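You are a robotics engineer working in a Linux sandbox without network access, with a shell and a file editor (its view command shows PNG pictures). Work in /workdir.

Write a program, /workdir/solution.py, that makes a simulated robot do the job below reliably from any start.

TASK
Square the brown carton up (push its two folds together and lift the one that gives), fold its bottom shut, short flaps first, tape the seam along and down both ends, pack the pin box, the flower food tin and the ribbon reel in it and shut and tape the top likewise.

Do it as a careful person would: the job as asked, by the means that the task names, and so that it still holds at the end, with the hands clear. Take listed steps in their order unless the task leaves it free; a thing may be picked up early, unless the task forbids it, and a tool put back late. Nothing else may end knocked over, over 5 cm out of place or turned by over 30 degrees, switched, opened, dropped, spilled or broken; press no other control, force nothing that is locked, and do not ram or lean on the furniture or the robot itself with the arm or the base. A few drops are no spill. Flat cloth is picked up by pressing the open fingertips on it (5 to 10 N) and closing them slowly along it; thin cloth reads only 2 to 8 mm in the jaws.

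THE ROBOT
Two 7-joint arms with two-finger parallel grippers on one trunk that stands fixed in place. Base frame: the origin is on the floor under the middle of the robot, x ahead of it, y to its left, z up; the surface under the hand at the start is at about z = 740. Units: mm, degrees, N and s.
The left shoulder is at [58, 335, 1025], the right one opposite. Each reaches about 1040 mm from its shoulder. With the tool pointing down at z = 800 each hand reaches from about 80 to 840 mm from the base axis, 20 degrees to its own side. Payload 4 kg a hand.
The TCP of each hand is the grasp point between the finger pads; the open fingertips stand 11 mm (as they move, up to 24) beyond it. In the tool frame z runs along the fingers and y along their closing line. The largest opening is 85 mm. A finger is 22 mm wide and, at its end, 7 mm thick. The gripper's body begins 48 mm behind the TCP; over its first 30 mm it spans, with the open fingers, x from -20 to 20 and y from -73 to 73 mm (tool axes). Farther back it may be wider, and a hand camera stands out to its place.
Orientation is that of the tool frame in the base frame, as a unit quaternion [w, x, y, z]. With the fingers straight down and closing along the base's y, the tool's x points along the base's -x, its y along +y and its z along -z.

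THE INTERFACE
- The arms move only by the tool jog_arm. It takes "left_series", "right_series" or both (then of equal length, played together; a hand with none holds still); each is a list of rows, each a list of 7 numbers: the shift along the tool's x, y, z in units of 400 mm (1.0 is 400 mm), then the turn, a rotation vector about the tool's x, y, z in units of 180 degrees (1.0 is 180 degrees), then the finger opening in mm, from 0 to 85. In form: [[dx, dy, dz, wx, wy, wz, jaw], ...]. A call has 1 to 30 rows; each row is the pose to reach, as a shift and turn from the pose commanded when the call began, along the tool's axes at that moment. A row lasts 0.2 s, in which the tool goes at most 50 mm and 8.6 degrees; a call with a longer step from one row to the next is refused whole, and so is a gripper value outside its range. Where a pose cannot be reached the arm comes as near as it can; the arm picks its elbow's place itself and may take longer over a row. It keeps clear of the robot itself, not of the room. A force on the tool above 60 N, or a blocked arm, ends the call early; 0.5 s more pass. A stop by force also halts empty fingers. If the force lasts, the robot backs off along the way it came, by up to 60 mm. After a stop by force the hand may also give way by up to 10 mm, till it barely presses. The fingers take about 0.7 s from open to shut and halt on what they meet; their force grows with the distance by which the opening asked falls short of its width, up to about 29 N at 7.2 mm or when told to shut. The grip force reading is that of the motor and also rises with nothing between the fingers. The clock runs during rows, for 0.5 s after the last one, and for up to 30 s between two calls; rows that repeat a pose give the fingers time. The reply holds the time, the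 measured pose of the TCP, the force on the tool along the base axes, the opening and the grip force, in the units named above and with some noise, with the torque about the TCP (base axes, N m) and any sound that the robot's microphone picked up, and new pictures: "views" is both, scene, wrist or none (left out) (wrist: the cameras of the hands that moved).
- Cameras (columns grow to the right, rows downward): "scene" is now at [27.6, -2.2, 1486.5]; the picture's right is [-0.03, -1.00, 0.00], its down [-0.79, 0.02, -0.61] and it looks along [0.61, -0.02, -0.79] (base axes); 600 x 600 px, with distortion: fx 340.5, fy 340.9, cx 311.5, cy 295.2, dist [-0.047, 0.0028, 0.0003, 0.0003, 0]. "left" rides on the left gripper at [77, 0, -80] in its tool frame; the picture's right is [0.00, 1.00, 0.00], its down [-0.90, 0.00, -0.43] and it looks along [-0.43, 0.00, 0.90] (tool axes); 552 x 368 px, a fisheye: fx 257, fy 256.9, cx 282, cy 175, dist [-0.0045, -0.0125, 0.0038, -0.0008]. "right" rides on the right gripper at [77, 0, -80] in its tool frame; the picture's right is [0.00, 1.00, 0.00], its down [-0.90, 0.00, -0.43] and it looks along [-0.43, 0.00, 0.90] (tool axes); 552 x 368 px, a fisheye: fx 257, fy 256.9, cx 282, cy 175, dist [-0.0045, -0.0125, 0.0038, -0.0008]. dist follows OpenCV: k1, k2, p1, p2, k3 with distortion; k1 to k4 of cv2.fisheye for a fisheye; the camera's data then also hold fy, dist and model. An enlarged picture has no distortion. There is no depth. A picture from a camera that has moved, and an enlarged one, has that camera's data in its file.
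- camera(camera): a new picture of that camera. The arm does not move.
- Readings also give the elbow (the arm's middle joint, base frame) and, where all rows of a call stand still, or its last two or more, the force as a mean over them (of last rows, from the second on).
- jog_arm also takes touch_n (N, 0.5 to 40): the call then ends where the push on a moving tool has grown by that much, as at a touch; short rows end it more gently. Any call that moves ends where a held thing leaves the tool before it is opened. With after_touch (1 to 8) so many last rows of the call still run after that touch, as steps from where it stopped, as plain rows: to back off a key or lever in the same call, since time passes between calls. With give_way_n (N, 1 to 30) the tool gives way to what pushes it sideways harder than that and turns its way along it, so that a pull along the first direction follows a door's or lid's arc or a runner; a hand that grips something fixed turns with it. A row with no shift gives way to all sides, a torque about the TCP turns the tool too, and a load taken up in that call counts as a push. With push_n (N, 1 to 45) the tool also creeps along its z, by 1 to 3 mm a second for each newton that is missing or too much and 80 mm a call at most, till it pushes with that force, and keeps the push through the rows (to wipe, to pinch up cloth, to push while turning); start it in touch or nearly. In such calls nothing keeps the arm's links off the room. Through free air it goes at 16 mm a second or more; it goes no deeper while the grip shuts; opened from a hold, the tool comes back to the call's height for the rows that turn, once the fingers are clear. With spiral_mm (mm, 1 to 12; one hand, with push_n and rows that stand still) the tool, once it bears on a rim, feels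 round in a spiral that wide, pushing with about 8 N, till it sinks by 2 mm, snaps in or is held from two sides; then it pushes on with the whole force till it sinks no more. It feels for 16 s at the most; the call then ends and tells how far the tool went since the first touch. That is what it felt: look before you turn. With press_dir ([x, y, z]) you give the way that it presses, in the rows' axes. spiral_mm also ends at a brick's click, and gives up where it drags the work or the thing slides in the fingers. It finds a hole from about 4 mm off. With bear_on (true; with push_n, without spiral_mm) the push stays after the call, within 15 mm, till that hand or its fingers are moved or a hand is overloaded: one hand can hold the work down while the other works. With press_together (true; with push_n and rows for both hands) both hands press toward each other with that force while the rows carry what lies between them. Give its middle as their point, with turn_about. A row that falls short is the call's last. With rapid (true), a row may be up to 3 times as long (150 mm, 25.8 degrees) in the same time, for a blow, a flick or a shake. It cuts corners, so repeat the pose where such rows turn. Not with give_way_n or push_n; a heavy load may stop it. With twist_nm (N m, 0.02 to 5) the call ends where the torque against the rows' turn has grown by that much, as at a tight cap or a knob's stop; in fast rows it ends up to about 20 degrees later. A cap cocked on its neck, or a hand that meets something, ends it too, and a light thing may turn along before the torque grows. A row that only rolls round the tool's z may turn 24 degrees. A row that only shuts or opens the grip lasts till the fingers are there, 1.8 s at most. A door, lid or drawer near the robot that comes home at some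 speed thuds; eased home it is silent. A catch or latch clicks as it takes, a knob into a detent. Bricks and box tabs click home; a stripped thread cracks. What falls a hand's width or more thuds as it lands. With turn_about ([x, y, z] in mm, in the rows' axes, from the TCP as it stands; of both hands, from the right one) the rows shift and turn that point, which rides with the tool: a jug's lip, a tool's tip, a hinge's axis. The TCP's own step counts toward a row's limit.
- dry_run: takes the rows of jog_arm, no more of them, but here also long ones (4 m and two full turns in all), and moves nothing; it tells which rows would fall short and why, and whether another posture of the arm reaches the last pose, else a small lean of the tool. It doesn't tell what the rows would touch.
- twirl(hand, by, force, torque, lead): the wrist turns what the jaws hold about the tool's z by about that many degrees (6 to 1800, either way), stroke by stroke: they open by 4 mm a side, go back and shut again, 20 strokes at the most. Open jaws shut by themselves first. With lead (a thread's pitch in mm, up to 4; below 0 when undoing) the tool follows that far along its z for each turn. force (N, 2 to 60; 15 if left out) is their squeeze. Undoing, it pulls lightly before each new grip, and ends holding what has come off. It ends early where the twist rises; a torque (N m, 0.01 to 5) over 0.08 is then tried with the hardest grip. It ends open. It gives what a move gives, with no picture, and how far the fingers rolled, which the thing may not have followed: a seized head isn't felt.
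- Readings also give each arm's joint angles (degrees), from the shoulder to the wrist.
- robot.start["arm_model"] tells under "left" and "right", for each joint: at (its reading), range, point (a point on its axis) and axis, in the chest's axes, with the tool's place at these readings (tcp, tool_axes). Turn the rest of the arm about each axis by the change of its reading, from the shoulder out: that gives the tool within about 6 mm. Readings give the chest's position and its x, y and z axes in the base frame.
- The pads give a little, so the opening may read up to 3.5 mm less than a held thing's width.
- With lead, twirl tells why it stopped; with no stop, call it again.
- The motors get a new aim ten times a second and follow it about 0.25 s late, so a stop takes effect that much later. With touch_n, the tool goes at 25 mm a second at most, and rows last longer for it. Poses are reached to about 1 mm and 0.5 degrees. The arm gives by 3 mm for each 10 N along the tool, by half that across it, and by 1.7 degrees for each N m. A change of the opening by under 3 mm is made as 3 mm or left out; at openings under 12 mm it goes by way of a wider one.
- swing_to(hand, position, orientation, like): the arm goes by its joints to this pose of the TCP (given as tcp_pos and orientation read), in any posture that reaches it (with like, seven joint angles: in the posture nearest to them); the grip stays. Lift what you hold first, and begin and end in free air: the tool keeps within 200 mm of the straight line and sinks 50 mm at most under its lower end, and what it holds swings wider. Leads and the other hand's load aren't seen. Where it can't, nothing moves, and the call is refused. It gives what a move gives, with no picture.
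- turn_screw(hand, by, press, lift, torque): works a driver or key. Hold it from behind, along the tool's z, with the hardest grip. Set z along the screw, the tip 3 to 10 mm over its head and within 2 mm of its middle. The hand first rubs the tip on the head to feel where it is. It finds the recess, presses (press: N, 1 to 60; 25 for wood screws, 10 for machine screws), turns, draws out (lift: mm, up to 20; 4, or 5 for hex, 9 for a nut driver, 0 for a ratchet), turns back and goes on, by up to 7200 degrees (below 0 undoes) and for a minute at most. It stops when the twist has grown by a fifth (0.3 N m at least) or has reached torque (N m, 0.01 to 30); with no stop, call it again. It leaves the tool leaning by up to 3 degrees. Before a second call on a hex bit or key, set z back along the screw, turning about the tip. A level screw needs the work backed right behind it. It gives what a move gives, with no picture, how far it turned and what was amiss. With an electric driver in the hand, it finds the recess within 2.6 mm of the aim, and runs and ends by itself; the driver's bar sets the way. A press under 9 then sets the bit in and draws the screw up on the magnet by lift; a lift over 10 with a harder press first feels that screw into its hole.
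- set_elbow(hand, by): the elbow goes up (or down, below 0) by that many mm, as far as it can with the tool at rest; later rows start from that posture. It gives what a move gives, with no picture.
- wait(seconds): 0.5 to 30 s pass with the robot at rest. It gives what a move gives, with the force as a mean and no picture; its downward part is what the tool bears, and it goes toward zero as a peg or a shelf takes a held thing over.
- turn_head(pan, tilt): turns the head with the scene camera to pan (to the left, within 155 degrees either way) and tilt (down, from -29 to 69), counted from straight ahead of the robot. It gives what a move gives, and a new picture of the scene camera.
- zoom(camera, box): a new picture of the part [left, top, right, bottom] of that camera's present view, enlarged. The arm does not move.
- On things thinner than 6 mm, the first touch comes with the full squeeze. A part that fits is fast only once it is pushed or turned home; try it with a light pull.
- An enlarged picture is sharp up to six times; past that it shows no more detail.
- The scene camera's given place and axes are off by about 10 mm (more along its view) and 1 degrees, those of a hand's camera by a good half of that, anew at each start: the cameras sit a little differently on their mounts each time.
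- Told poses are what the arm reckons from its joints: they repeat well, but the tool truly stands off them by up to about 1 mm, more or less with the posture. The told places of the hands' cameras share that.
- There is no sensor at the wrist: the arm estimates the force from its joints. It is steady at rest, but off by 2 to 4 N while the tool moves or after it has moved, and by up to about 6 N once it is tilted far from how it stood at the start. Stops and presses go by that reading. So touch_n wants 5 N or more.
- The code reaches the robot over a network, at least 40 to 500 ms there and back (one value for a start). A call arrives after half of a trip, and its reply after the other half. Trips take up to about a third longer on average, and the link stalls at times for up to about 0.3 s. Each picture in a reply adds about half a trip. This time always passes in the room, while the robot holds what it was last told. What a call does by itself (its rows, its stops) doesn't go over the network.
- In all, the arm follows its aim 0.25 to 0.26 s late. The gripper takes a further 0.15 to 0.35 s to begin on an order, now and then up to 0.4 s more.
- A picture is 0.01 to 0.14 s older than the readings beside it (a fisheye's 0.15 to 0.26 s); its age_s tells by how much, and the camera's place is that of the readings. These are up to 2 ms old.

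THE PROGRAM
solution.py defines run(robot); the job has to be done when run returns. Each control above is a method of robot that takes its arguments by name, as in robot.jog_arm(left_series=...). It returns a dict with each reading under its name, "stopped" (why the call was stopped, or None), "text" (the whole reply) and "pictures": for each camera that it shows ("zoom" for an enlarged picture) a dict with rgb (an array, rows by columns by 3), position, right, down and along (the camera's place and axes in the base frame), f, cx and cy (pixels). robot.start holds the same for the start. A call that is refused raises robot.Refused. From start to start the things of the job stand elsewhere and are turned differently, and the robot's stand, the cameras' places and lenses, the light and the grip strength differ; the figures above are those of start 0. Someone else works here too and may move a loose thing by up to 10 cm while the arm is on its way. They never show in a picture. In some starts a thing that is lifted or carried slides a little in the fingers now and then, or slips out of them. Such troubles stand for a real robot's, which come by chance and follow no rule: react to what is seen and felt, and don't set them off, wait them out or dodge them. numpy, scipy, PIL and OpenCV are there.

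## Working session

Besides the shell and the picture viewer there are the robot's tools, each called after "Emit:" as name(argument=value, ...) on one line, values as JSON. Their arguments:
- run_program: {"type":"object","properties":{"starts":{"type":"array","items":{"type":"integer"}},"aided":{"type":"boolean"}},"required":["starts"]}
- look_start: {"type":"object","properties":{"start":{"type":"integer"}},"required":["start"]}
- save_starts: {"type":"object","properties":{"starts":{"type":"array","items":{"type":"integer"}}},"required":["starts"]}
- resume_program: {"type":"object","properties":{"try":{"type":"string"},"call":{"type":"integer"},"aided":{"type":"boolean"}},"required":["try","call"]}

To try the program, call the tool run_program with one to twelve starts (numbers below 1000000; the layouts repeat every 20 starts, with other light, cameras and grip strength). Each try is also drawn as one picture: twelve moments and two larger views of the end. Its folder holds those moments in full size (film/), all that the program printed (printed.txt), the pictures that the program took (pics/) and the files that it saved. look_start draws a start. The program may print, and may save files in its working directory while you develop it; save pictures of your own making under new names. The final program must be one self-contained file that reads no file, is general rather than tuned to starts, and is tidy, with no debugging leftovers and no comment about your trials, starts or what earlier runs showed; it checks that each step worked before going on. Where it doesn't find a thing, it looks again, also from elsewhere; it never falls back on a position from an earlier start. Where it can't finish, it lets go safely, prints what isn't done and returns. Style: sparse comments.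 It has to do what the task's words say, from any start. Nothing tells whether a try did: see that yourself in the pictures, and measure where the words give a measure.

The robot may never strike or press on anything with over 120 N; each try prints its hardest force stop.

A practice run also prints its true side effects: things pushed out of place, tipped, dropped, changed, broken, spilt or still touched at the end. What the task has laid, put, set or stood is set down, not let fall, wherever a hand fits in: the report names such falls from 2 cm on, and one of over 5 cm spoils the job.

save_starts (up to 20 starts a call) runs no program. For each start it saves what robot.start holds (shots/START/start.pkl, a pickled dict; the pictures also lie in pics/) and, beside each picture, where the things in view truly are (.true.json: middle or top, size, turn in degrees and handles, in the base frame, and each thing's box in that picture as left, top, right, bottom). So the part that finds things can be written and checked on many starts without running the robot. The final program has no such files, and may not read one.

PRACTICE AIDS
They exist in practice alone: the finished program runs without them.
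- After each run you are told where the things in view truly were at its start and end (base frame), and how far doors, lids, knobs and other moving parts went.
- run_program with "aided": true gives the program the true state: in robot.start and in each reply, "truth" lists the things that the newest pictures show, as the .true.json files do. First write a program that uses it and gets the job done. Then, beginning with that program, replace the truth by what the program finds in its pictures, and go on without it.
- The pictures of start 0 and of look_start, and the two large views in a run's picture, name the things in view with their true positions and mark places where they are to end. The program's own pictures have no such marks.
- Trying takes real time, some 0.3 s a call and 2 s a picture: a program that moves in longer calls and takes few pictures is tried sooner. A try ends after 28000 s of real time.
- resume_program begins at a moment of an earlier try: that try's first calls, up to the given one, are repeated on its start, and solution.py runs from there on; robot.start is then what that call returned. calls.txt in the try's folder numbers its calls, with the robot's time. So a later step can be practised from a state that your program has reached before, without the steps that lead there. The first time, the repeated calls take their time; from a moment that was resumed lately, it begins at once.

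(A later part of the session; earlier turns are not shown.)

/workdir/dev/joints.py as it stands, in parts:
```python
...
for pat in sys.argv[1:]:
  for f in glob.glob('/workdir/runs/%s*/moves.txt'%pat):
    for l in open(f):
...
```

Emit:
run_program(starts=[101,7,16,24,62,75], aided=true)

```text
start 101: the program ran to its end; ended at 859 s after 376 calls; force stops 0; side effects: none; picture: runs/077_start101/film.png
truly, at the start (base frame, mm): brown carton middle [632.0, -116.0, 742.0], turned -107.0 degrees; pin box middle [611.0, 165.0, 754.0], turned 25.0 degrees; brown carton inside top [589.0, -103.0, 813.0], turned -107.0 degrees; flower food tin middle [639.0, 52.0, 760.0], turned -78.0 degrees; ribbon reel middle [517.0, 134.0, 755.0], turned 102.0 degrees; brown carton back bottom flap middle [509.0, -225.0, 751.0], turned to 0.0 degrees (shut 90.0, open 0.0); brown carton back wall middle [591.0, -250.0, 751.0], turned to 178.0 degrees (shut 90.0, open 0.0); red tape gun middle [583.0, -467.0, 769.0], turned 24.0 degrees; brown carton back top flap middle [674.0, -275.0, 751.0], turned to 0.0 degrees (shut 90.0, open 0.0); brown carton front bottom flap middle [549.0, -91.0, 742.0], turned to 0.0 degrees (shut 90.0, open 0.0); brown carton left bottom flap middle [562.0, -64.0, 748.0], turned to 0.0 degrees (shut 90.0, open 0.0); brown carton left wall middle [641.0, -87.0, 748.0], turned to 2.0 degrees (shut 90.0, open 0.0); brown carton front top flap middle [715.0, -141.0, 742.0], turned to 0.0 degrees (shut 90.0, open 0.0); brown carton left top flap middle [719.0, -111.0, 748.0], turned to 0.0 degrees (shut 90.0, open 0.0)
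truly, at the end (base frame, mm): brown carton middle [472.0, -146.0, 861.0], turned 1.0 degrees; pin box middle [611.0, 165.0, 754.0], turned 25.0 degrees; brown carton inside top [471.0, -74.0, 906.0], turned 1.0 degrees; flower food tin middle [639.0, 52.0, 760.0], turned -78.0 degrees; ribbon reel middle [517.0, 134.0, 755.0], turned 102.0 degrees; brown carton front bottom flap middle [472.0, -123.0, 940.0], turned to 39.0 degrees (shut 90.0, open 0.0); brown carton front top flap middle [472.0, -145.0, 775.0], turned to 0.8 degrees (shut 90.0, open 0.0); red tape gun middle [564.0, -370.0, 767.0], turned -39.0 degrees; brown carton right bottom flap middle [537.0, -72.0, 904.0], turned to 97.4 degrees (shut 90.0, open 0.0); brown carton left bottom flap middle [405.0, -75.0, 911.0], turned to 85.8 degrees (shut 90.0, open 0.0); brown carton right wall middle [573.0, -72.0, 861.0], turned to 89.7 degrees (shut 90.0, open 0.0); brown carton back bottom flap middle [470.0, -26.0, 938.0], turned to 43.0 degrees (shut 90.0, open 0.0); brown carton left wall middle [369.0, -76.0, 861.0], turned to 89.7 degrees (shut 90.0, open 0.0); brown carton back wall middle [470.0, -2.0, 861.0], turned to 90.3 degrees (shut 90.0, open 0.0); brown carton right top flap middle [573.0, -72.0, 779.0], turned to -0.0 degrees (shut 90.0, open 0.0); brown carton left top flap middle [369.0, -76.0, 779.0], turned to 0.0 degrees (shut 90.0, open 0.0)
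truly, parts that move: brown carton back bottom flap turns from 90 (shut) to 0 (open) degrees: 0 at the start, 0 to 87.1 on the way, 43 at the end; brown carton back wall turns from 90 (shut) to 0 (open) degrees: 178 at the start, 45 to 178 on the way, 90.3 at the end; brown carton back top flap turns from 90 (shut) to 0 (open) degrees: 0 at the start, -0.3 to 0.7 on the way, 0.7 at the end; brown carton front bottom flap turns from 90 (shut) to 0 (open) degrees: 0 at the start, 0 to 90.2 on the way, 39 at the end; brown carton left bottom flap turns from 90 (shut) to 0 (open) degrees: 0 at the start, 0 to 139.7 on the way, 85.8 at the end; brown carton left wall turns from 90 (shut) to 0 (open) degrees: 2 at the start, 2 to 135 on the way, 89.7 at the end; brown carton front top flap turns from 90 (shut) to 0 (open) degrees: 0 at the start, 0 to 1.4 on the way, 0.8 at the end; brown carton left top flap turns from 90 (shut) to 0 (open) degrees: 0 at the start, 0 to 0 on the way, 0 at the end
== end t=250.3 real=596
Trying DROP z27 set_down 1386 row 13/15 [ 538. -506. 1010.] -> ([628.0, -519.0, 769.0], 30.0, 0) carton (array([ 493., -137.,  861.]), 10)
Trying to cycle: dropped
Trying to cycle: it slipped out of the fingers
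Trying cycle 0 ok None 238 s
Trying DROP z46 right_gun 1419 row 17/18 [ 535. -343. 1054.] -> ([523.0, -269.0, 769.0], -169.0, 0) carton (array([ 492., -137.,  861.]), 10)
Trying to cycle: dropped
Trying cycle 1 ok None 171 s
Trying to cycle: it slipped out of the fingers
Trying to cycle: the tape gun is not where it was
Trying to cycle: the tape gun is not where it was
Trying to cycle: the tape gun is not where it was
Trying to cycle: the tape gun is not where it was
Trying to cycle: the tape gun is not where it was
Trying cycle 2 FAILED 44 197 s

start 7: the program ran to its end; ended at 871 s after 316 calls; force stops 0; side effects: tape gun is still touched; picture: runs/077_start7/film.png
truly, at the start (base frame, mm): brown carton middle [461.0, -122.0, 742.0], turned -99.0 degrees; pin box middle [606.0, 139.0, 754.0], turned 51.0 degrees; brown carton inside top [417.0, -115.0, 813.0], turned -99.0 degrees; flower food tin middle [494.0, 133.0, 760.0], turned 37.0 degrees; ribbon reel middle [386.0, 126.0, 755.0], turned 124.0 degrees; brown carton back top flap middle [524.0, -274.0, 751.0], turned to 0.0 degrees (shut 90.0, open 0.0); brown carton back wall middle [438.0, -260.0, 751.0], turned to 178.0 degrees (shut 90.0, open 0.0); brown carton front top flap middle [546.0, -136.0, 742.0], turned to 0.0 degrees (shut 90.0, open 0.0); brown carton left top flap middle [547.0, -106.0, 748.0], turned to 0.0 degrees (shut 90.0, open 0.0); brown carton left wall middle [466.0, -93.0, 748.0], turned to 2.0 degrees (shut 90.0, open 0.0); brown carton back bottom flap middle [353.0, -246.0, 751.0], turned to 0.0 degrees (shut 90.0, open 0.0); brown carton front bottom flap middle [376.0, -108.0, 742.0], turned to 0.0 degrees (shut 90.0, open 0.0); brown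 carton left bottom flap middle [385.0, -79.0, 748.0], turned to 0.0 degrees (shut 90.0, open 0.0); red tape gun middle [554.0, -464.0, 769.0], turned 14.0 degrees; carton leaflet middle [787.0, -129.0, 873.0], turned -89.0 degrees
truly, at the end (base frame, mm): brown carton middle [472.0, -176.0, 861.0], turned 0.0 degrees; pin box middle [606.0, 139.0, 754.0], turned 51.0 degrees; brown carton inside top [471.0, -105.0, 906.0], turned 0.0 degrees; flower food tin middle [494.0, 133.0, 760.0], turned 37.0 degrees; ribbon reel middle [386.0, 126.0, 755.0], turned 124.0 degrees; red tape gun middle [569.0, -412.0, 960.0], turned -138.0 degrees; brown carton front bottom flap middle [472.0, -150.0, 937.0], turned to 46.7 degrees (shut 90.0, open 0.0); brown carton back bottom flap middle [477.0, -58.0, 937.0], turned to 45.0 degrees (shut 90.0, open 0.0); brown carton right bottom flap middle [540.0, -103.0, 908.0], turned to 90.9 degrees (shut 90.0, open 0.0); brown carton right wall middle [576.0, -104.0, 861.0], turned to 87.5 degrees (shut 90.0, open 0.0); brown carton back wall middle [477.0, -33.0, 861.0], turned to 92.5 degrees (shut 90.0, open 0.0); brown carton front top flap middle [472.0, -176.0, 775.0], turned to 0.1 degrees (shut 90.0, open 0.0); brown carton left bottom flap middle [408.0, -106.0, 908.0], turned to 90.6 degrees (shut 90.0, open 0.0); brown carton right top flap middle [576.0, -104.0, 779.0], turned to -0.0 degrees (shut 90.0, open 0.0); brown carton left wall middle [372.0, -105.0, 861.0], turned to 87.5 degrees (shut 90.0, open 0.0); brown carton back top flap middle [477.0, -33.0, 775.0], turned to 0.6 degrees (shut 90.0, open 0.0)
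truly, parts that move: brown carton back top flap turns from 90 (shut) to 0 (open) degrees: 0 at the start, 0 to 1.2 on the way, 0.6 at the end; brown carton back wall turns from 90 (shut) to 0 (open) degrees: 178 at the start, 45 to 178 on the way, 92.5 at the end; brown carton front top flap turns from 90 (shut) to 0 (open) degrees: 0 at the start, 0 to 1.9 on the way, 0.1 at the end; brown carton left top flap turns from 90 (shut) to 0 (open) degrees: 0 at the start, 0 to 0 on the way, 0 at the end; brown carton left wall turns from 90 (shut) to 0 (open) degrees: 2 at the start, 2 to 135 on the way, 87.5 at the end; brown carton back bottom flap turns from 90 (shut) to 0 (open) degrees: 0 at the start, 0 to 89 on the way, 45 at the end; brown carton front bottom flap turns from 90 (shut) to 0 (open) degrees: 0 at the start, 0 to 90.4 on the way, 46.7 at the end; brown carton left bottom flap turns from 90 (shut) to 0 (open) degrees: 0 at the start, 0 to 150.5 on the way, 90.6 at the end
== end t=285.9 real=678
Trying cycle 0 ok 35 75 s
Trying DROP z28 take_gun 1380 row 17/18 [ 500. -339.  941.] -> ([481.0, -325.0, 769.0], -98.0, 0) carton (array([472., -92., 861.]), 18)
Trying to cycle: dropped
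Trying cycle 1 ok None 197 s
Trying cycle 2 ok 9 70 s
Trying DROP z47 right_gun 1419 row 6/18 [ 500. -342. 1055.] -> ([555.0, -246.0, 769.0], -176.0, 0) carton (array([ 471., -104.,  861.]), 1)
Trying to cycle: dropped
Trying to cycle: a pose is out of reach
Trying to cycle: a pose is out of reach
Trying to cycle: a pose is out of reach
Trying to cycle: a pose is out of reach
Trying to cycle: a pose is out of reach
Trying cycle 3 FAILED None 243 s

start 16: the program ran to its end; ended at 1013 s after 442 calls; force stops 0; side effects: none; picture: runs/077_start16/film.png
truly, at the start (base frame, mm): brown carton middle [511.0, -84.0, 742.0], turned -83.0 degrees; pin box middle [443.0, 114.0, 754.0], turned -156.0 degrees; brown carton inside top [467.0, -89.0, 813.0], turned -83.0 degrees; flower food tin middle [543.0, 85.0, 760.0], turned -176.0 degrees; ribbon reel middle [601.0, 239.0, 755.0], turned -6.0 degrees; brown carton back wall middle [528.0, -223.0, 751.0], turned to 178.0 degrees (shut 90.0, open 0.0); brown carton back bottom flap middle [442.0, -233.0, 751.0], turned to 0.0 degrees (shut 90.0, open 0.0); brown carton back top flap middle [614.0, -212.0, 751.0], turned to 0.0 degrees (shut 90.0, open 0.0); red tape gun middle [515.0, -395.0, 769.0], turned 16.0 degrees; brown carton front bottom flap middle [426.0, -94.0, 742.0], turned to 0.0 degrees (shut 90.0, open 0.0); brown carton left wall middle [508.0, -54.0, 748.0], turned to 2.0 degrees (shut 90.0, open 0.0); brown carton left bottom flap middle [426.0, -64.0, 748.0], turned to 0.0 degrees (shut 90.0, open 0.0); brown carton front top flap middle [597.0, -73.0, 742.0], turned to 0.0 degrees (shut 90.0, open 0.0); brown carton left top flap middle [589.0, -44.0, 748.0],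 turned to 0.0 degrees (shut 90.0, open 0.0); carton leaflet middle [780.0, -33.0, 873.0], turned -92.0 degrees
truly, at the end (base frame, mm): brown carton middle [467.0, -199.0, 861.0], turned 13.0 degrees; pin box middle [361.0, 135.0, 754.0], turned -156.0 degrees; brown carton inside top [451.0, -129.0, 906.0], turned 13.0 degrees; flower food tin middle [497.0, 226.0, 760.0], turned -176.0 degrees; ribbon reel middle [601.0, 239.0, 755.0], turned -6.0 degrees; brown carton front bottom flap middle [462.0, -174.0, 937.0], turned to 45.7 degrees (shut 90.0, open 0.0); brown carton back bottom flap middle [442.0, -83.0, 938.0], turned to 44.6 degrees (shut 90.0, open 0.0); red tape gun middle [485.0, -380.0, 769.0], turned 15.0 degrees; brown carton back wall middle [437.0, -59.0, 861.0], turned to 90.8 degrees (shut 90.0, open 0.0); brown carton left bottom flap middle [388.0, -144.0, 910.0], turned to 87.0 degrees (shut 90.0, open 0.0); brown carton right bottom flap middle [517.0, -114.0, 903.0], turned to 98.9 degrees (shut 90.0, open 0.0); brown carton left wall middle [353.0, -152.0, 861.0], turned to 89.2 degrees (shut 90.0, open 0.0); brown carton right wall middle [551.0, -106.0, 861.0], turned to 89.2 degrees (shut 90.0, open 0.0); brown carton front top flap middle [467.0, -198.0, 775.0], turned to 1.8 degrees (shut 90.0, open 0.0); brown carton back top flap middle [437.0, -59.0, 775.0], turned to 0.0 degrees (shut 90.0, open 0.0); brown carton left top flap middle [353.0, -152.0, 779.0], turned to 0.0 degrees (shut 90.0, open 0.0)
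truly, parts that move: brown carton back wall turns from 90 (shut) to 0 (open) degrees: 178 at the start, 45 to 178 on the way, 90.8 at the end; brown carton back bottom flap turns from 90 (shut) to 0 (open) degrees: 0 at the start, 0 to 89.8 on the way, 44.6 at the end; brown carton back top flap turns from 90 (shut) to 0 (open) degrees: 0 at the start, -0.5 to 0.1 on the way, 0 at the end; brown carton front bottom flap turns from 90 (shut) to 0 (open) degrees: 0 at the start, -0.1 to 90.3 on the way, 45.7 at the end; brown carton left wall turns from 90 (shut) to 0 (open) degrees: 2 at the start, 2 to 135 on the way, 89.2 at the end; brown carton left bottom flap turns from 90 (shut) to 0 (open) degrees: 0 at the start, 0 to 138 on the way, 87 at the end; brown carton front top flap turns from 90 (shut) to 0 (open) degrees: 0 at the start, 0 to 1.8 on the way, 1.8 at the end; brown carton left top flap turns from 90 (shut) to 0 (open) degrees: 0 at the start, 0 to 0 on the way, 0 at the end
== end t=292.6 real=673
Trying cycle 0 ok 35 65 s
Trying DROP z35 right_gun 1419 row 5/18 [ 499. -340. 1055.] -> ([493.0, -264.0, 769.0], -154.0, 0) carton (array([ 462., -131.,  861.]), 9)
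Trying to cycle: dropped
Trying cycle 1 ok None 159 s
Trying DROP z49 take_gun 1378 row 1/5 [ 457. -408.  884.] -> ([487.0, -400.0, 769.0], 16.0, 0) carton (array([ 461., -131.,  861.]), 10)
Trying to cycle: dropped
Trying cycle 2 ok None 101 s
Trying DROP z60 take_gun 1378 row 4/5 [ 454. -407.  882.] -> ([461.0, -431.0, 769.0], 32.0, 0) carton (array([ 451., -128.,  861.]), 13)
Trying to cycle: dropped
Trying cycle 3 ok None 96 s
Trying DROP z71 right_gun 1419 row 15/18 [ 500. -333. 1056.] -> ([491.0, -397.0, 789.0], 124.0, 90) carton (array([ 451., -128.,  861.]), 13)
Trying to cycle: dropped
Trying to cycle: it slipped out of the fingers
Trying cycle 4 ok None 299 s

start 24: the program ran to its end; ended at 910 s after 391 calls; force stops 0; side effects: none; picture: runs/077_start24/film.png
truly, at the start (base frame, mm): brown carton middle [580.0, -61.0, 742.0], turned -106.0 degrees; pin box middle [610.0, 143.0, 754.0], turned 65.0 degrees; brown carton inside top [538.0, -48.0, 813.0], turned -106.0 degrees; flower food tin middle [468.0, 168.0, 760.0], turned -161.0 degrees; ribbon reel middle [742.0, 213.0, 755.0], turned -147.0 degrees; brown carton back wall middle [542.0, -195.0, 751.0], turned to 178.0 degrees (shut 90.0, open 0.0); brown carton back bottom flap middle [459.0, -171.0, 751.0], turned to 0.0 degrees (shut 90.0, open 0.0); brown carton back top flap middle [625.0, -219.0, 751.0], turned to 0.0 degrees (shut 90.0, open 0.0); brown carton front bottom flap middle [498.0, -37.0, 742.0], turned to 0.0 degrees (shut 90.0, open 0.0); brown carton left wall middle [589.0, -32.0, 748.0], turned to 2.0 degrees (shut 90.0, open 0.0); brown carton left bottom flap middle [510.0, -9.0, 748.0], turned to 0.0 degrees (shut 90.0, open 0.0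); brown carton front top flap middle [663.0, -84.0, 742.0], turned to 0.0 degrees (shut 90.0, open 0.0); brown carton left top flap middle [668.0, -54.0, 748.0], turned to 0.0 degrees (shut 90.0, open 0.0); red tape gun middle [565.0, -409.0, 769.0], turned 15.0 degrees; carton leaflet middle [906.0, -133.0, 873.0], turned -101.0 degrees
truly, at the end (base frame, mm): brown carton middle [522.0, -210.0, 861.0], turned 11.0 degrees; pin box middle [610.0, 143.0, 754.0], turned 65.0 degrees; brown carton inside top [508.0, -140.0, 906.0], turned 11.0 degrees; flower food tin middle [468.0, 168.0, 760.0], turned -161.0 degrees; ribbon reel middle [742.0, 213.0, 755.0], turned -147.0 degrees; brown carton front bottom flap middle [517.0, -185.0, 937.0], turned to 44.7 degrees (shut 90.0, open 0.0); brown carton back bottom flap middle [503.0, -93.0, 937.0], turned to 44.9 degrees (shut 90.0, open 0.0); brown carton back wall middle [498.0, -68.0, 861.0], turned to 91.8 degrees (shut 90.0, open 0.0); red tape gun middle [617.0, -391.0, 769.0], turned 18.0 degrees; brown carton left bottom flap middle [445.0, -153.0, 910.0], turned to 87.9 degrees (shut 90.0, open 0.0); brown carton right bottom flap middle [575.0, -126.0, 905.0], turned to 95.4 degrees (shut 90.0, open 0.0); brown carton left wall middle [410.0, -158.0, 861.0], turned to 88.2 degrees (shut 90.0, open 0.0); brown carton front top flap middle [521.0, -209.0, 775.0], turned to 2.0 degrees (shut 90.0, open 0.0); brown carton right wall middle [610.0, -120.0, 861.0], turned to 88.2 degrees (shut 90.0, open 0.0); brown carton back top flap middle [498.0, -69.0, 775.0], turned to 1.0 degrees (shut 90.0, open 0.0); brown carton left top flap middle [410.0, -158.0, 779.0], turned to 0.0 degrees (shut 90.0, open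 0.0)
truly, parts that move: brown carton back wall turns from 90 (shut) to 0 (open) degrees: 178 at the start, 45 to 178 on the way, 91.8 at the end; brown carton back bottom flap turns from 90 (shut) to 0 (open) degrees: 0 at the start, 0 to 90.1 on the way, 44.9 at the end; brown carton back top flap turns from 90 (shut) to 0 (open) degrees: 0 at the start, -0.1 to 1 on the way, 1 at the end; brown carton front bottom flap turns from 90 (shut) to 0 (open) degrees: 0 at the start, -0.1 to 90.3 on the way, 44.7 at the end; brown carton left wall turns from 90 (shut) to 0 (open) degrees: 2 at the start, 2 to 135 on the way, 88.2 at the end; brown carton left bottom flap turns from 90 (shut) to 0 (open) degrees: 0 at the start, 0 to 143.2 on the way, 87.9 at the end; brown carton front top flap turns from 90 (shut) to 0 (open) degrees: 0 at the start, 0 to 2 on the way, 2 at the end; brown carton left top flap turns from 90 (shut) to 0 (open) degrees: 0 at the start, 0 to 0 on the way, 0 at the end
== end t=256.4 real=637
Trying DROP z25 right_gun 1419 row 8/18 [ 536. -341. 1055.] -> ([637.0, -295.0, 769.0], 141.0, 0) carton (array([504., -85., 861.]), 3)
Trying to cycle: dropped
Trying cycle 0 ok None 196 s
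Trying cycle 1 ok 18 58 s
Trying DROP z46 ready_gun 1537 row 2/4 [ 536. -340. 1195.] -> ([599.0, -413.0, 767.0], -167.0, 176) carton (array([ 506., -137.,  861.]), 10)
Trying to cycle: dropped
Trying to cycle: the tape gun does not sit in the jaws as it should
Trying cycle 2 ok None 280 s
Trying cycle 3 ok 3 61 s
Trying cycle 4 ok 5 58 s

start 62: the program ran to its end; ended at 1072 s after 389 calls; force stops 0; side effects: none; picture: runs/077_start62/film.png
truly, at the start (base frame, mm): brown carton middle [565.0, -100.0, 742.0], turned -99.0 degrees; pin box middle [640.0, 122.0, 754.0], turned 135.0 degrees; brown carton inside top [521.0, -94.0, 813.0], turned -99.0 degrees; flower food tin middle [490.0, 106.0, 760.0], turned -126.0 degrees; ribbon reel middle [401.0, 127.0, 755.0], turned 130.0 degrees; brown carton back wall middle [544.0, -239.0, 751.0], turned to 178.0 degrees (shut 90.0, open 0.0); brown carton back bottom flap middle [459.0, -226.0, 751.0], turned to 0.0 degrees (shut 90.0, open 0.0); brown carton front bottom flap middle [480.0, -88.0, 742.0], turned to 0.0 degrees (shut 90.0, open 0.0); brown carton back top flap middle [630.0, -252.0, 751.0], turned to 0.0 degrees (shut 90.0, open 0.0); brown carton left bottom flap middle [488.0, -58.0, 748.0], turned to 0.0 degrees (shut 90.0, open 0.0); brown carton left wall middle [570.0, -71.0, 748.0], turned to 2.0 degrees (shut 90.0, open 0.0); brown carton front top flap middle [650.0, -113.0, 742.0], turned to 0.0 degrees (shut 90.0, open 0.0); brown carton left top flap middle [651.0, -83.0, 748.0], turned to 0.0 degrees (shut 90.0, open 0.0); carton leaflet middle [836.0, -218.0, 873.0], turned -86.0 degrees; red tape gun middle [535.0, -480.0, 769.0], turned 8.0 degrees
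truly, at the end (base frame, mm): brown carton middle [509.0, -204.0, 861.0], turned 15.0 degrees; pin box middle [640.0, 122.0, 754.0], turned 135.0 degrees; brown carton inside top [490.0, -135.0, 906.0], turned 15.0 degrees; flower food tin middle [490.0, 106.0, 760.0], turned -126.0 degrees; ribbon reel middle [401.0, 127.0, 755.0], turned 130.0 degrees; red tape gun middle [499.0, -345.0, 827.0], turned 173.0 degrees; brown carton back bottom flap middle [484.0, -88.0, 938.0], turned to 44.1 degrees (shut 90.0, open 0.0); brown carton back wall middle [477.0, -64.0, 861.0], turned to 92.8 degrees (shut 90.0, open 0.0); brown carton right bottom flap middle [557.0, -115.0, 908.0], turned to 90.7 degrees (shut 90.0, open 0.0); orange napkin middle [424.0, -713.0, 760.0], its own corners [[450.0, -739.0, 745.0], [498.0, -779.0, 751.0], [360.0, -737.0, 753.0], [356.0, -645.0, 744.0]], 16% lying open; square dish middle [432.0, -710.0, 755.0], turned -90.0 degrees; brown carton front bottom flap middle [502.0, -180.0, 938.0], turned to 44.6 degrees (shut 90.0, open 0.0); brown carton front top flap middle [509.0, -203.0, 775.0], turned to 1.4 degrees (shut 90.0, open 0.0); brown carton back top flap middle [478.0, -64.0, 775.0], turned to 0.7 degrees (shut 90.0, open 0.0); red rose middle [624.0, -666.0, 754.0], turned -63.0 degrees; brown carton left bottom flap middle [430.0, -153.0, 909.0], turned to 88.5 degrees (shut 90.0, open 0.0)
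truly, parts that move: brown carton back wall turns from 90 (shut) to 0 (open) degrees: 178 at the start, 45 to 178 on the way, 92.8 at the end; brown carton back bottom flap turns from 90 (shut) to 0 (open) degrees: 0 at the start, 0 to 88.9 on the way, 44.1 at the end; brown carton front bottom flap turns from 90 (shut) to 0 (open) degrees: 0 at the start, 0 to 90.3 on the way, 44.6 at the end; brown carton back top flap turns from 90 (shut) to 0 (open) degrees: 0 at the start, -0.4 to 0.7 on the way, 0.7 at the end; brown carton left bottom flap turns from 90 (shut) to 0 (open) degrees: 0 at the start, 0 to 146.3 on the way, 88.5 at the end; brown carton left wall turns from 90 (shut) to 0 (open) degrees: 2 at the start, 2 to 135 on the way, 87.2 at the end; brown carton front top flap turns from 90 (shut) to 0 (open) degrees: 0 at the start, 0 to 1.6 on the way, 1.4 at the end; brown carton left top flap turns from 90 (shut) to 0 (open) degrees: 0 at the start, 0 to 0 on the way, -0 at the end
== end t=229.8 real=579
Trying DROP z23 take_gun 1380 row 5/18 [ 500. -340.  912.] -> ([499.0, -404.0, 769.0], 10.0, 0) carton (array([ 510., -136.,  861.]), 10)
Trying to cycle: dropped
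Trying cycle 0 ok None 110 s
Trying DROP z34 take_gun 1380 row 9/18 [ 500. -340.  924.] -> ([448.0, -368.0, 769.0], -45.0, 0) carton (array([ 502., -136.,  861.]), 12)
Trying to cycle: dropped
Trying cycle 1 ok None 104 s
Trying DROP z45 take_gun 1378 row 0/5 [ 483. -473.  861.] -> ([525.0, -463.0, 769.0], 3.0, 0) carton (array([ 502., -137.,  861.]), 12)
Trying to cycle: dropped
Trying cycle 2 ok None 102 s
Trying DROP z57 ready_gun 1537 row 3/4 [ 500. -341. 1195.] -> ([499.0, -345.0, 827.0], 173.0, 90) carton (array([ 490., -135.,  861.]), 15)
Trying to cycle: dropped
Trying to cycle: the tape gun is not where it was
Trying to cycle: the tape gun is not where it was
Trying to cycle: the tape gun is not where it was
Trying to cycle: the tape gun is not where it was
Trying to cycle: the tape gun is not where it was
Trying cycle 3 FAILED None 525 s

start 75: the program ran to its end; ended at 548 s after 216 calls; force stops 0; side effects: sundries front bottom is still touched; picture: runs/077_start75/film.png
truly, at the start (base frame, mm): brown carton middle [456.0, -83.0, 742.0], turned -81.0 degrees; pin box middle [534.0, 169.0, 754.0], turned -51.0 degrees; brown carton inside top [412.0, -90.0, 813.0], turned -81.0 degrees; flower food tin middle [437.0, 76.0, 760.0], turned 175.0 degrees; ribbon reel middle [377.0, 152.0, 755.0], turned -99.0 degrees; brown carton back wall middle [478.0, -221.0, 751.0], turned to 178.0 degrees (shut 90.0, open 0.0); brown carton back top flap middle [564.0, -207.0, 751.0], turned to 0.0 degrees (shut 90.0, open 0.0); brown carton back bottom flap middle [393.0, -235.0, 751.0], turned to 0.0 degrees (shut 90.0, open 0.0); brown carton front top flap middle [541.0, -69.0, 742.0], turned to 0.0 degrees (shut 90.0, open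 0.0); brown carton left wall middle [451.0, -53.0, 748.0], turned to 2.0 degrees (shut 90.0, open 0.0); brown carton front bottom flap middle [371.0, -97.0, 742.0], turned to 0.0 degrees (shut 90.0, open 0.0); brown carton left top flap middle [532.0, -40.0, 748.0], turned to 0.0 degrees (shut 90.0, open 0.0); brown carton left bottom flap middle [369.0, -67.0, 748.0], turned to 0.0 degrees (shut 90.0, open 0.0); red tape gun middle [620.0, -481.0, 769.0], turned 2.0 degrees; carton leaflet middle [833.0, -41.0, 873.0], turned -96.0 degrees
truly, at the end (base frame, mm): brown carton middle [625.0, 11.0, 863.0], turned 60.0 degrees; pin box middle [520.0, 191.0, 754.0], turned -49.0 degrees; brown carton inside top [563.0, 47.0, 908.0], turned 60.0 degrees; flower food tin middle [437.0, 76.0, 760.0], turned 175.0 degrees; ribbon reel middle [377.0, 152.0, 755.0], turned -99.0 degrees; brown carton front bottom flap middle [597.0, 28.0, 929.0], turned to 65.2 degrees (shut 90.0, open 0.0); brown carton right bottom flap middle [596.0, 101.0, 908.0], turned to 90.4 degrees (shut 90.0, open 0.0); brown carton back bottom flap middle [519.0, 65.0, 939.0], turned to 44.5 degrees (shut 90.0, open 0.0); brown carton left bottom flap middle [527.0, -12.0, 911.0], turned to 89.5 degrees (shut 90.0, open 0.0); brown carton front top flap middle [624.0, 10.0, 777.0], turned to -0.4 degrees (shut 90.0, open 0.0); brown carton back wall middle [497.0, 77.0, 863.0], turned to 87.4 degrees (shut 90.0, open 0.0); red tape gun middle [734.0, 168.0, 769.0], turned -158.0 degrees; brown carton left wall middle [510.0, -44.0, 865.0], turned to 92.6 degrees (shut 90.0, open 0.0); brown carton back top flap middle [497.0, 75.0, 777.0], turned to 2.2 degrees (shut 90.0, open 0.0); brown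 carton left top flap middle [509.0, -46.0, 782.0], turned to 0.0 degrees (shut 90.0, open 0.0); carton leaflet middle [888.0, -47.0, 873.0], turned -95.0 degrees
truly, parts that move: brown carton back wall turns from 90 (shut) to 0 (open) degrees: 178 at the start, 45 to 178 on the way, 87.4 at the end; brown carton back top flap turns from 90 (shut) to 0 (open) degrees: 0 at the start, -0.2 to 4.6 on the way, 2.2 at the end; brown carton back bottom flap turns from 90 (shut) to 0 (open) degrees: 0 at the start, 0 to 89.1 on the way, 44.5 at the end; brown carton front top flap turns from 90 (shut) to 0 (open) degrees: 0 at the start, -0.7 to 5.6 on the way, -0.4 at the end; brown carton left wall turns from 90 (shut) to 0 (open) degrees: 2 at the start, 2 to 135 on the way, 92.6 at the end; brown carton front bottom flap turns from 90 (shut) to 0 (open) degrees: 0 at the start, -0.1 to 90.3 on the way, 65.2 at the end; brown carton left top flap turns from 90 (shut) to 0 (open) degrees: 0 at the start, 0 to 0 on the way, 0 at the end; brown carton left bottom flap turns from 90 (shut) to 0 (open) degrees: 0 at the start, 0 to 150.2 on the way, 89.5 at the end
== end t=239.8 real=615
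Trying DROP z26 ready_gun 1538 row 6/8 [ 702.  -98. 1195.] -> ([700.0, 102.0, 769.0], -129.0, 0) carton (array([ 503., -138.,  861.]), 13)
Trying to cycle: dropped
Trying to cycle: the tape gun is not where it was
Trying to cycle: a pose is out of reach
Trying to cycle: a pose is out of reach
Trying to cycle: a pose is out of reach
Trying to cycle: a pose is out of reach
Trying cycle 0 FAILED None 309 s
```

```bash
cd /workdir; grep -H "left the tool" runs/*/moves.txt | sed -E 's/runs\///; s/\/moves.txt//; s/F\[.*!!/ /; s/the commanded.*//' | cut -c1-190 | awk '{print}' | tail -60
```

```text
067_start68:[714.7] lay_tape:1453>leave_lid:1408 | l10 [478 -128 904]   stopped in row 3 (left hand): the held thing left the tool; 
067_start70:[110.6] square:1079>open_up:1029 | r12 [494 -219 855]   stopped in row 9 (right hand): the held thing left the tool; 
067_start70:[366.6] lay_tape:1453>leave_lid:1408 | l10 [485 -126 972]   stopped in row 3 (left hand): the held thing left the tool; 
067_start70:[847.6] lay_tape:1453>leave_lid:1408 | l10 [479 -126 903]   stopped in row 3 (left hand): the held thing left the tool; 
067_start70:[902.9] lay_tape:1463>leave_lid:1408 | l10 [538 -114 904]   stopped in row 3 (left hand): the held thing left the tool; 
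067_start74:[111.9] square:1079>open_up:1029 | r12 [572 -262 865]   stopped in row 8 (right hand): the held thing left the tool; 
067_start74:[150.6] square:1081>bend_over:1069 | r9 [574 -84 855]   stopped in row 3 (right hand): the held thing left the tool; 
067_start74:[343.5] lay_tape:1453>leave_lid:1408 | l10 [483 -128 973]   stopped in row 3 (left hand): the held thing left the tool; 
067_start74:[437.2] turn_up:1137>roll:1128 | l4 [512 -34 846]   stopped in row 4 (left hand): the held thing left the tool; 
067_start74:[486.9] pack:1573>carry:1542 | l5 [469 25 970]   heard: thud // stopped in row 5 (left hand): the held thing left the tool; 
067_start74:[790.8] lay_tape:1453>leave_lid:1408 | l10 [482 -125 904]   stopped in row 3 (left hand): the held thing left the tool; 
067_start74:[840.7] lay_tape:1463>leave_lid:1408 | l10 [538 -114 903]   stopped in row 3 (left hand): the held thing left the tool; 
067_start75:[87.2] square:1079>open_up:1027 | l29 [470 -14 760]   stopped in row 20 (left hand): the held thing left the tool; 
067_start75:[91.9] square:1079>open_up:1029 | r12 [490 -341 862]   stopped in row 8 (right hand): the held thing left the tool; 
067_start75:[130.3] square:1081>bend_over:1069 | r9 [480 -159 854]   stopped in row 3 (right hand): the held thing left the tool; 
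067_start75:[310.8] lay_tape:1453>leave_lid:1408 | l10 [480 -129 971]   stopped in row 3 (left hand): the held thing left the tool; 
067_start75:[722.0] lay_tape:1453>leave_lid:1408 | l10 [478 -126 904]   stopped in row 3 (left hand): the held thing left the tool; 
067_start75:[772.4] lay_tape:1463>leave_lid:1408 | l10 [537 -114 904]   stopped in row 3 (left hand): the held thing left the tool; 
067_start77:[86.5] <genexpr>:1025>push_folds:1019 | l20 [514 22 763]   stopped in row 11 (left hand): the held thing left the tool; 
067_start77:[103.6] <genexpr>:1025>push_folds:1019 | l20 [513 22 762]   stopped in row 11 (left hand): the held thing left the tool; 
067_start77:[123.9] square:1079>open_up:1027 | l29 [514 17 759]   stopped in row 21 (left hand): the held thing left the tool; 
067_start77:[128.5] square:1079>open_up:1029 | r12 [516 -309 863]   stopped in row 8 (right hand): the held thing left the tool; 
067_start77:[166.2] square:1081>bend_over:1069 | r9 [515 -132 856]   stopped in row 3 (right hand): the held thing left the tool; 
067_start77:[350.2] lay_tape:1453>leave_lid:1408 | l10 [484 -128 973]   stopped in row 3 (left hand): the held thing left the tool; 
067_start77:[770.0] lay_tape:1453>leave_lid:1408 | l10 [481 -126 904]   stopped in row 3 (left hand): the held thing left the tool; 
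067_start77:[819.9] lay_tape:1463>leave_lid:1408 | l10 [537 -113 902]   stopped in row 3 (left hand): the held thing left the tool; 
067_start78:[331.3] lay_tape:1453>leave_lid:1408 | l10 [484 -128 972]   stopped in row 3 (left hand): the held thing left the tool; 
067_start78:[767.2] lay_tape:1453>leave_lid:1408 | l10 [479 -127 903]   stopped in row 3 (left hand): the held thing left the tool; 
067_start78:[819.0] lay_tape:1463>leave_lid:1408 | l10 [536 -115 903]   stopped in row 3 (left hand): the held thing left the tool; 
069_start63:[536.7] lay_tape:1491>leave_lid:1446 | l10 [479 -129 973]   stopped in row 3 (left hand): the held thing left the tool; 
069_start63:[589.0] lay_tape:1501>leave_lid:1446 | l10 [537 -110 973]   stopped in row 3 (left hand): the held thing left the tool; 
069_start63:[598.7] tape:1542>set_down:1376 | r3 [621 -540 901]   heard: thud // stopped in row 3 (right hand): the held thing left the tool; 
075_start117:[456.2] free_gun:1370>drag_gun:1313 | r4 [593 -406 867]   stopped in row 3 (right hand): the held thing left the tool; 
076_start117:[442.5] free_gun:1370>drag_gun:1313 | r4 [593 -406 876]   stopped in row 3 (right hand): the held thing left the tool; 
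076_start117:[506.8] ready_gun:1535>right_gun:1416 | r7 [531 -341 1038]   stopped in row 6 (right hand): the held thing left the tool; 
076_start117:[613.7] free_gun:1370>drag_gun:1313 | r4 [592 -408 868]   stopped in row 3 (right hand): the held thing left the tool; 
076_start117:[746.2] lay_tape:1502>leave_lid:1457 | l10 [479 -126 972]   stopped in row 3 (left hand): the held thing left the tool; 
077_start101:[135.7] square:1088>bend_over:1076 | r9 [499 -131 857]   stopped in row 3 (right hand): the held thing left the tool; 
077_start101:[366.7] ready_gun:1535>right_gun:1419 | r18 [536 -342 1056]   heard: thud, thud // stopped in row 3 (right hand): the held thing left the tool; 
077_start101:[681.9] ready_gun:1535>right_gun:1416 | r7 [518 -343 1000]   stopped in row 4 (right hand): the held thing left the tool; 
077_start16:[135.7] square:1086>open_up:1034 | l29 [517 110 757]   stopped in row 7 (left hand): the held thing left the tool; 
077_start16:[143.2] square:1086>open_up:1036 | r12 [522 -218 860]   stopped in row 9 (right hand): the held thing left the tool; 
077_start16:[181.9] square:1088>bend_over:1076 | r9 [520 -37 857]   stopped in row 3 (right hand): the held thing left the tool; 
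077_start16:[436.0] free_gun:1370>drag_gun:1313 | r4 [551 -406 867]   stopped in row 3 (right hand): the held thing left the tool; 
077_start16:[826.0] free_gun:1370>drag_gun:1313 | r4 [548 -405 866]   stopped in row 3 (right hand): the held thing left the tool; 
077_start16:[884.0] attempt:1693>ready_gun:1537 | r4 [500 -332 1178]   heard: thud // stopped in row 4 (right hand): the held thing left the tool; 
077_start16:[933.6] free_gun:1370>drag_gun:1313 | r4 [549 -404 867]   stopped in row 3 (right hand): the held thing left the tool; 
077_start24:[94.7] <genexpr>:1032>push_folds:1023 | l15 [498 55 757]   stopped in row 15 (left hand): the held thing left the tool; 
077_start24:[104.7] square:1086>open_up:1036 | r12 [464 -268 861]   stopped in row 8 (right hand): the held thing left the tool; 
077_start24:[352.4] free_gun:1370>drag_gun:1313 | r4 [588 -405 875]   stopped in row 3 (right hand): the held thing left the tool; 
077_start62:[80.9] square:1086>open_up:1036 | r12 [534 -311 860]   stopped in row 9 (right hand): the held thing left the tool; 
077_start62:[120.4] square:1088>bend_over:1076 | r9 [561 -134 856]   stopped in row 3 (right hand): the held thing left the tool; 
077_start7:[105.2] <genexpr>:1032>push_folds:1023 | l15 [491 19 757]   stopped in row 15 (left hand): the held thing left the tool; 
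077_start7:[115.6] square:1086>open_up:1036 | r12 [466 -304 863]   stopped in row 8 (right hand): the held thing left the tool; 
077_start7:[159.2] square:1088>bend_over:1076 | r9 [482 -124 854]   stopped in row 3 (right hand): the held thing left the tool; 
077_start7:[439.9] free_gun:1370>drag_gun:1313 | r4 [562 -409 867]   stopped in row 3 (right hand): the held thing left the tool; 
077_start7:[721.4] free_gun:1370>drag_gun:1313 | r4 [561 -405 868]   stopped in row 3 (right hand): the held thing left the tool; 
077_start7:[765.1] free_gun:1370>drag_gun:1313 | r4 [562 -406 869]   stopped in row 3 (right hand): the held thing left the tool; 
077_start7:[810.5] free_gun:1370>drag_gun:1313 | r4 [561 -406 868]   stopped in row 3 (right hand): the held thing left the tool; 
077_start75:[97.5] square:1086>open_up:1036 | r12 [491 -331 871]   stopped in row 7 (right hand): the held thing left the tool; 
```

```bash
cd /workdir; grep -n "tape gun\|!!\|Trying" runs/077_start101/log.txt | tail -32 | cut -c1-170; echo; grep -n "tape gun\|!\|Trying" runs/077_start7/log.txt | sed -n '/DROP z47/,$p' | head -12 | cut -c1-260; echo;  grep -n "tape gun\|!\|Trying" runs/077_start24/log.txt | sed -n '/DROP z46/,$p' | head -14 | cut -c1-200; grep "gun in hand" runs/077_start24/log.txt | cut -c1-200
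```

```text
65:  [533] z49 0.80 tape gun [ 524.4 -272.9  769. ] yaw -170.8 ERR [ 1.4 -3.9  0. ] -1.8 
69:  [557] z53 0.77 tape gun [ 524.4 -272.9  769. ] yaw -171.0 ERR [ 1.4 -3.9  0. ] -2.0 
72:  [580] z55 1.21 tape gun [ 555.4 -400.8  769. ] yaw -27.6 ERR [1.4 0.2 0. ] 0.4 
73:  [601] z56 1.10 tape gun [ 555.4 -400.8  769. ] yaw -27.6 ERR [1.4 0.2 0. ] 0.4 
76:Trying cycle 1 ok None 171 s
77:  [662] z59 1.24 tape gun [ 558.3 -479.4  769. ] yaw 25.5 ERR [ 0.3 -0.4  0. ] 0.5 
78:  [665] z60 1.25 tape gun [ 558.3 -479.4  769. ] yaw 25.5 ERR [ 0.3 -0.4  0. ] 0.5 
79:   !! [681.9] ('it slipped out of the fingers',) @ attempt:1693 > ready_gun:1535 > right_gun:1416 > move:625 > play:599
80:Trying to cycle: it slipped out of the fingers
82:  [689] z64 0.85 tape gun [ 628.8 -279.1  767. ] yaw -35.1 ERR [-0.2 -1.1  0. ] -0.1 tilt 176 
86:  [714] z68 0.84 tape gun [ 628.8 -279.1  767. ] yaw -35.1 ERR [-0.2 -1.1  0. ] -0.1 tilt 176 
89:  [729] z70 0.91 tape gun [ 563.4 -370.7  767. ] yaw -38.6 ERR [-0.6 -0.7  0. ] 0.4 tilt 176 
91:   !! [746.6] ('the tape gun is not where it was',) @ attempt:1693 > free_gun:1372 > turn_gun_over:1343 > grip_gun:1324 > approach:908 > locate:857
92:  [747] z74 0.40 tape gun [ 563.4 -370.7  767. ] yaw -38.6 ERR [-0.6 -0.7  0. ] 0.4 tilt 176 FAILED
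93:Trying to cycle: the tape gun is not where it was
95:  [757] z77 0.91 tape gun [ 563.4 -370.7  767. ] yaw -38.6 ERR [-0.6 -0.7  0. ] 0.4 tilt 176 
99:   !! [774.2] ('the tape gun is not where it was',) @ attempt:1693 > free_gun:1372 > turn_gun_over:1343 > grip_gun:1324 > approach:908 > locate:857
100:  [774] z84 0.40 tape gun [ 563.4 -370.7  767. ] yaw -38.6 ERR [-0.6 -0.7  0. ] 0.4 tilt 176 FAILED
101:Trying to cycle: the tape gun is not where it was
103:  [784] z87 0.91 tape gun [ 563.4 -370.7  767. ] yaw -38.6 ERR [-0.6 -0.7  0. ] 0.4 tilt 176 
107:   !! [801.7] ('the tape gun is not where it was',) @ attempt:1693 > free_gun:1372 > turn_gun_over:1343 > grip_gun:1324 > approach:908 > locate:857
108:  [802] z94 0.40 tape gun [ 563.4 -370.7  767. ] yaw -38.6 ERR [-0.6 -0.7  0. ] 0.4 tilt 176 FAILED
109:Trying to cycle: the tape gun is not where it was
111:  [812] z97 0.91 tape gun [ 563.4 -370.7  767. ] yaw -38.6 ERR [-0.6 -0.7  0. ] 0.4 tilt 176 
115:   !! [829.8] ('the tape gun is not where it was',) @ attempt:1693 > free_gun:1372 > turn_gun_over:1343 > grip_gun:1324 > approach:908 > locate:857
116:  [830] z104 0.41 tape gun [ 563.4 -370.7  767. ] yaw -38.6 ERR [-0.6 -0.7  0. ] 0.4 tilt 176 FAILED
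117:Trying to cycle: the tape gun is not where it was
119:  [839] z107 0.91 tape gun [ 563.4 -370.7  767. ] yaw -38.6 ERR [-0.6 -0.7  0. ] 0.4 tilt 176 
123:   !! [856.5] ('the tape gun is not where it was',) @ attempt:1693 > free_gun:1372 > turn_gun_over:1343 > grip_gun:1324 > approach:908 > locate:857
124:  [856] z114 0.41 tape gun [ 563.4 -370.7  767. ] yaw -38.6 ERR [-0.6 -0.7  0. ] 0.4 tilt 176 FAILED
125:Trying to cycle: the tape gun is not where it was
126:Trying cycle 2 FAILED 44 197 s

61:Trying DROP z47 right_gun 1419 row 6/18 [ 500. -342. 1055.] -> ([555.0, -246.0, 769.0], -176.0, 0) carton (array([ 471., -104.,  861.]), 1)
62:   !! [661.9] ('dropped',) @ attempt:1693 > ready_gun:1535 > right_gun:1419 > move:625
63:Trying to cycle: dropped
66:  [676] z50 0.93 tape gun [ 554.9 -246.7  769. ] yaw -175.9 ERR [-0.1 -0.7  0. ] 0.1 
70:  [702] z54 0.93 tape gun [ 554.6 -247.   769. ] yaw -175.6 ERR [-0.4 -1.   0. ] 0.4 
71:   ![708] ['drag_gun:1304'] stopped in row 9 (right hand): the force on the tool changed by as much as was asked; the commanded pose now lies on the row's line, as far along as the tool got
72:  [726] z56 1.08 tape gun [ 602.5 -374.4  769. ] yaw -167.2 ERR [ 0.5 -1.4  0. ] 0.8 
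73:  [749] z57 1.07 tape gun [ 602.5 -374.4  769. ] yaw -167.2 ERR [ 0.5 -1.4  0. ] 0.8 
74:   ![754] ['drag_gun:1304'] stopped in row 9 (right hand): the force on the tool changed by as much as was asked; the commanded pose now lies on the row's line, as far along as the tool got
75:  [770] z59 1.13 tape gun [ 605.  -372.6  769. ] yaw -155.1 ERR [-0.  -1.6  0. ] -0.1 
76:  [794] z60 1.13 tape gun [ 605.  -372.6  769. ] yaw -155.1 ERR [-0.  -1.6  0. ] -0.1 
77:   ![799] ['drag_gun:1304'] stopped in row 10 (right hand): the force on the tool changed by as much as was asked; the commanded pose now lies on the row's line, as far along as the tool got

60:Trying DROP z46 ready_gun 1537 row 2/4 [ 536. -340. 1195.] -> ([599.0, -413.0, 767.0], -167.0, 176) carton (array([ 506., -137.,  861.]), 10)
61:   !! [547.1] ('dropped',) @ attempt:1693 > ready_gun:1537 > shift:658 > move:625
62:Trying to cycle: dropped
64:  [556] z49 0.84 tape gun [ 598.1 -412.3  767. ] yaw -167.2 ERR [-0.9  0.7  0. ] -0.2 tilt 176 
68:  [580] z53 0.83 tape gun [ 597.7 -412.3  767. ] yaw -167.0 ERR [-1.3  0.7  0. ] -0.0 tilt 176 
69:   ![608] ['turn_gun_over:1352'] stopped in row 12 (right hand): the force on the tool changed by as much as was asked; the commanded pose now lies on the row's line, as far along as the tool got
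71:  [614] z54 0.97 tape gun [ 557.7 -399.9  769. ] yaw -14.4 ERR [0.7 0.1 0. ] 0.6 
73:   !! [648.0] ('the tape gun does not sit in the jaws as it should',) @ attempt:1693 > ready_gun:1539 > measure_gun:1431
75:Trying to cycle: the tape gun does not sit in the jaws as it should
76:   ![653] ['let_go:1656'] right hand out of reach, approached as far as the arm can: row 5 (row 5: joint 4 at its end (1 is at the shoulder); short by 18.0 mm and 0.0 degrees)
77:   !! [652.7] ('a pose is out of reach',) @ attempt:1690 > let_go:1656 > shift:658 > move:625 > play:608
79:  [670] z60 1.14 tape gun [ 637.7 -385.9  769. ] yaw 17.3 ERR [-0.3  0.1  0. ] 0.3 
87:  [733] z66 1.14 tape gun [ 637.7 -385.9  769. ] yaw 17.3 ERR [-0.3  0.1  0. ] 0.3 
91:Trying cycle 2 ok None 280 s
  [433] z40 0.92 gun in hand [ 42.5 -17.   -6.8] -16.22962235057917 true [ 41.3 -16.5  -6.7] tau -16.8
  [490] z43 0.89 gun in hand [ 47.2 -17.  -10.3] -12.735420194557925 true [ 46.5 -17.1  -9.6] tau -12.9
  [648] z56 0.03 gun in hand [ 45.9 -17.  -14.2] None true [138.9 -16.5 -34.1] tau -26.2
  [769] z68 0.90 gun in hand [ 43.9 -17.   -9.7] -13.662732044325413 true [ 43.3 -17.2  -9.6] tau -13.8
  [834] z71 0.90 gun in hand [ 43.8 -17.   -8.9] -13.424167443417788 true [ 42.8 -17.3  -8.5] tau -14.0
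  [891] z74 0.90 gun in hand [ 43.2 -17.   -9.4] -12.965002610844529 true [ 42.4 -16.8  -8.4] tau -12.4
```

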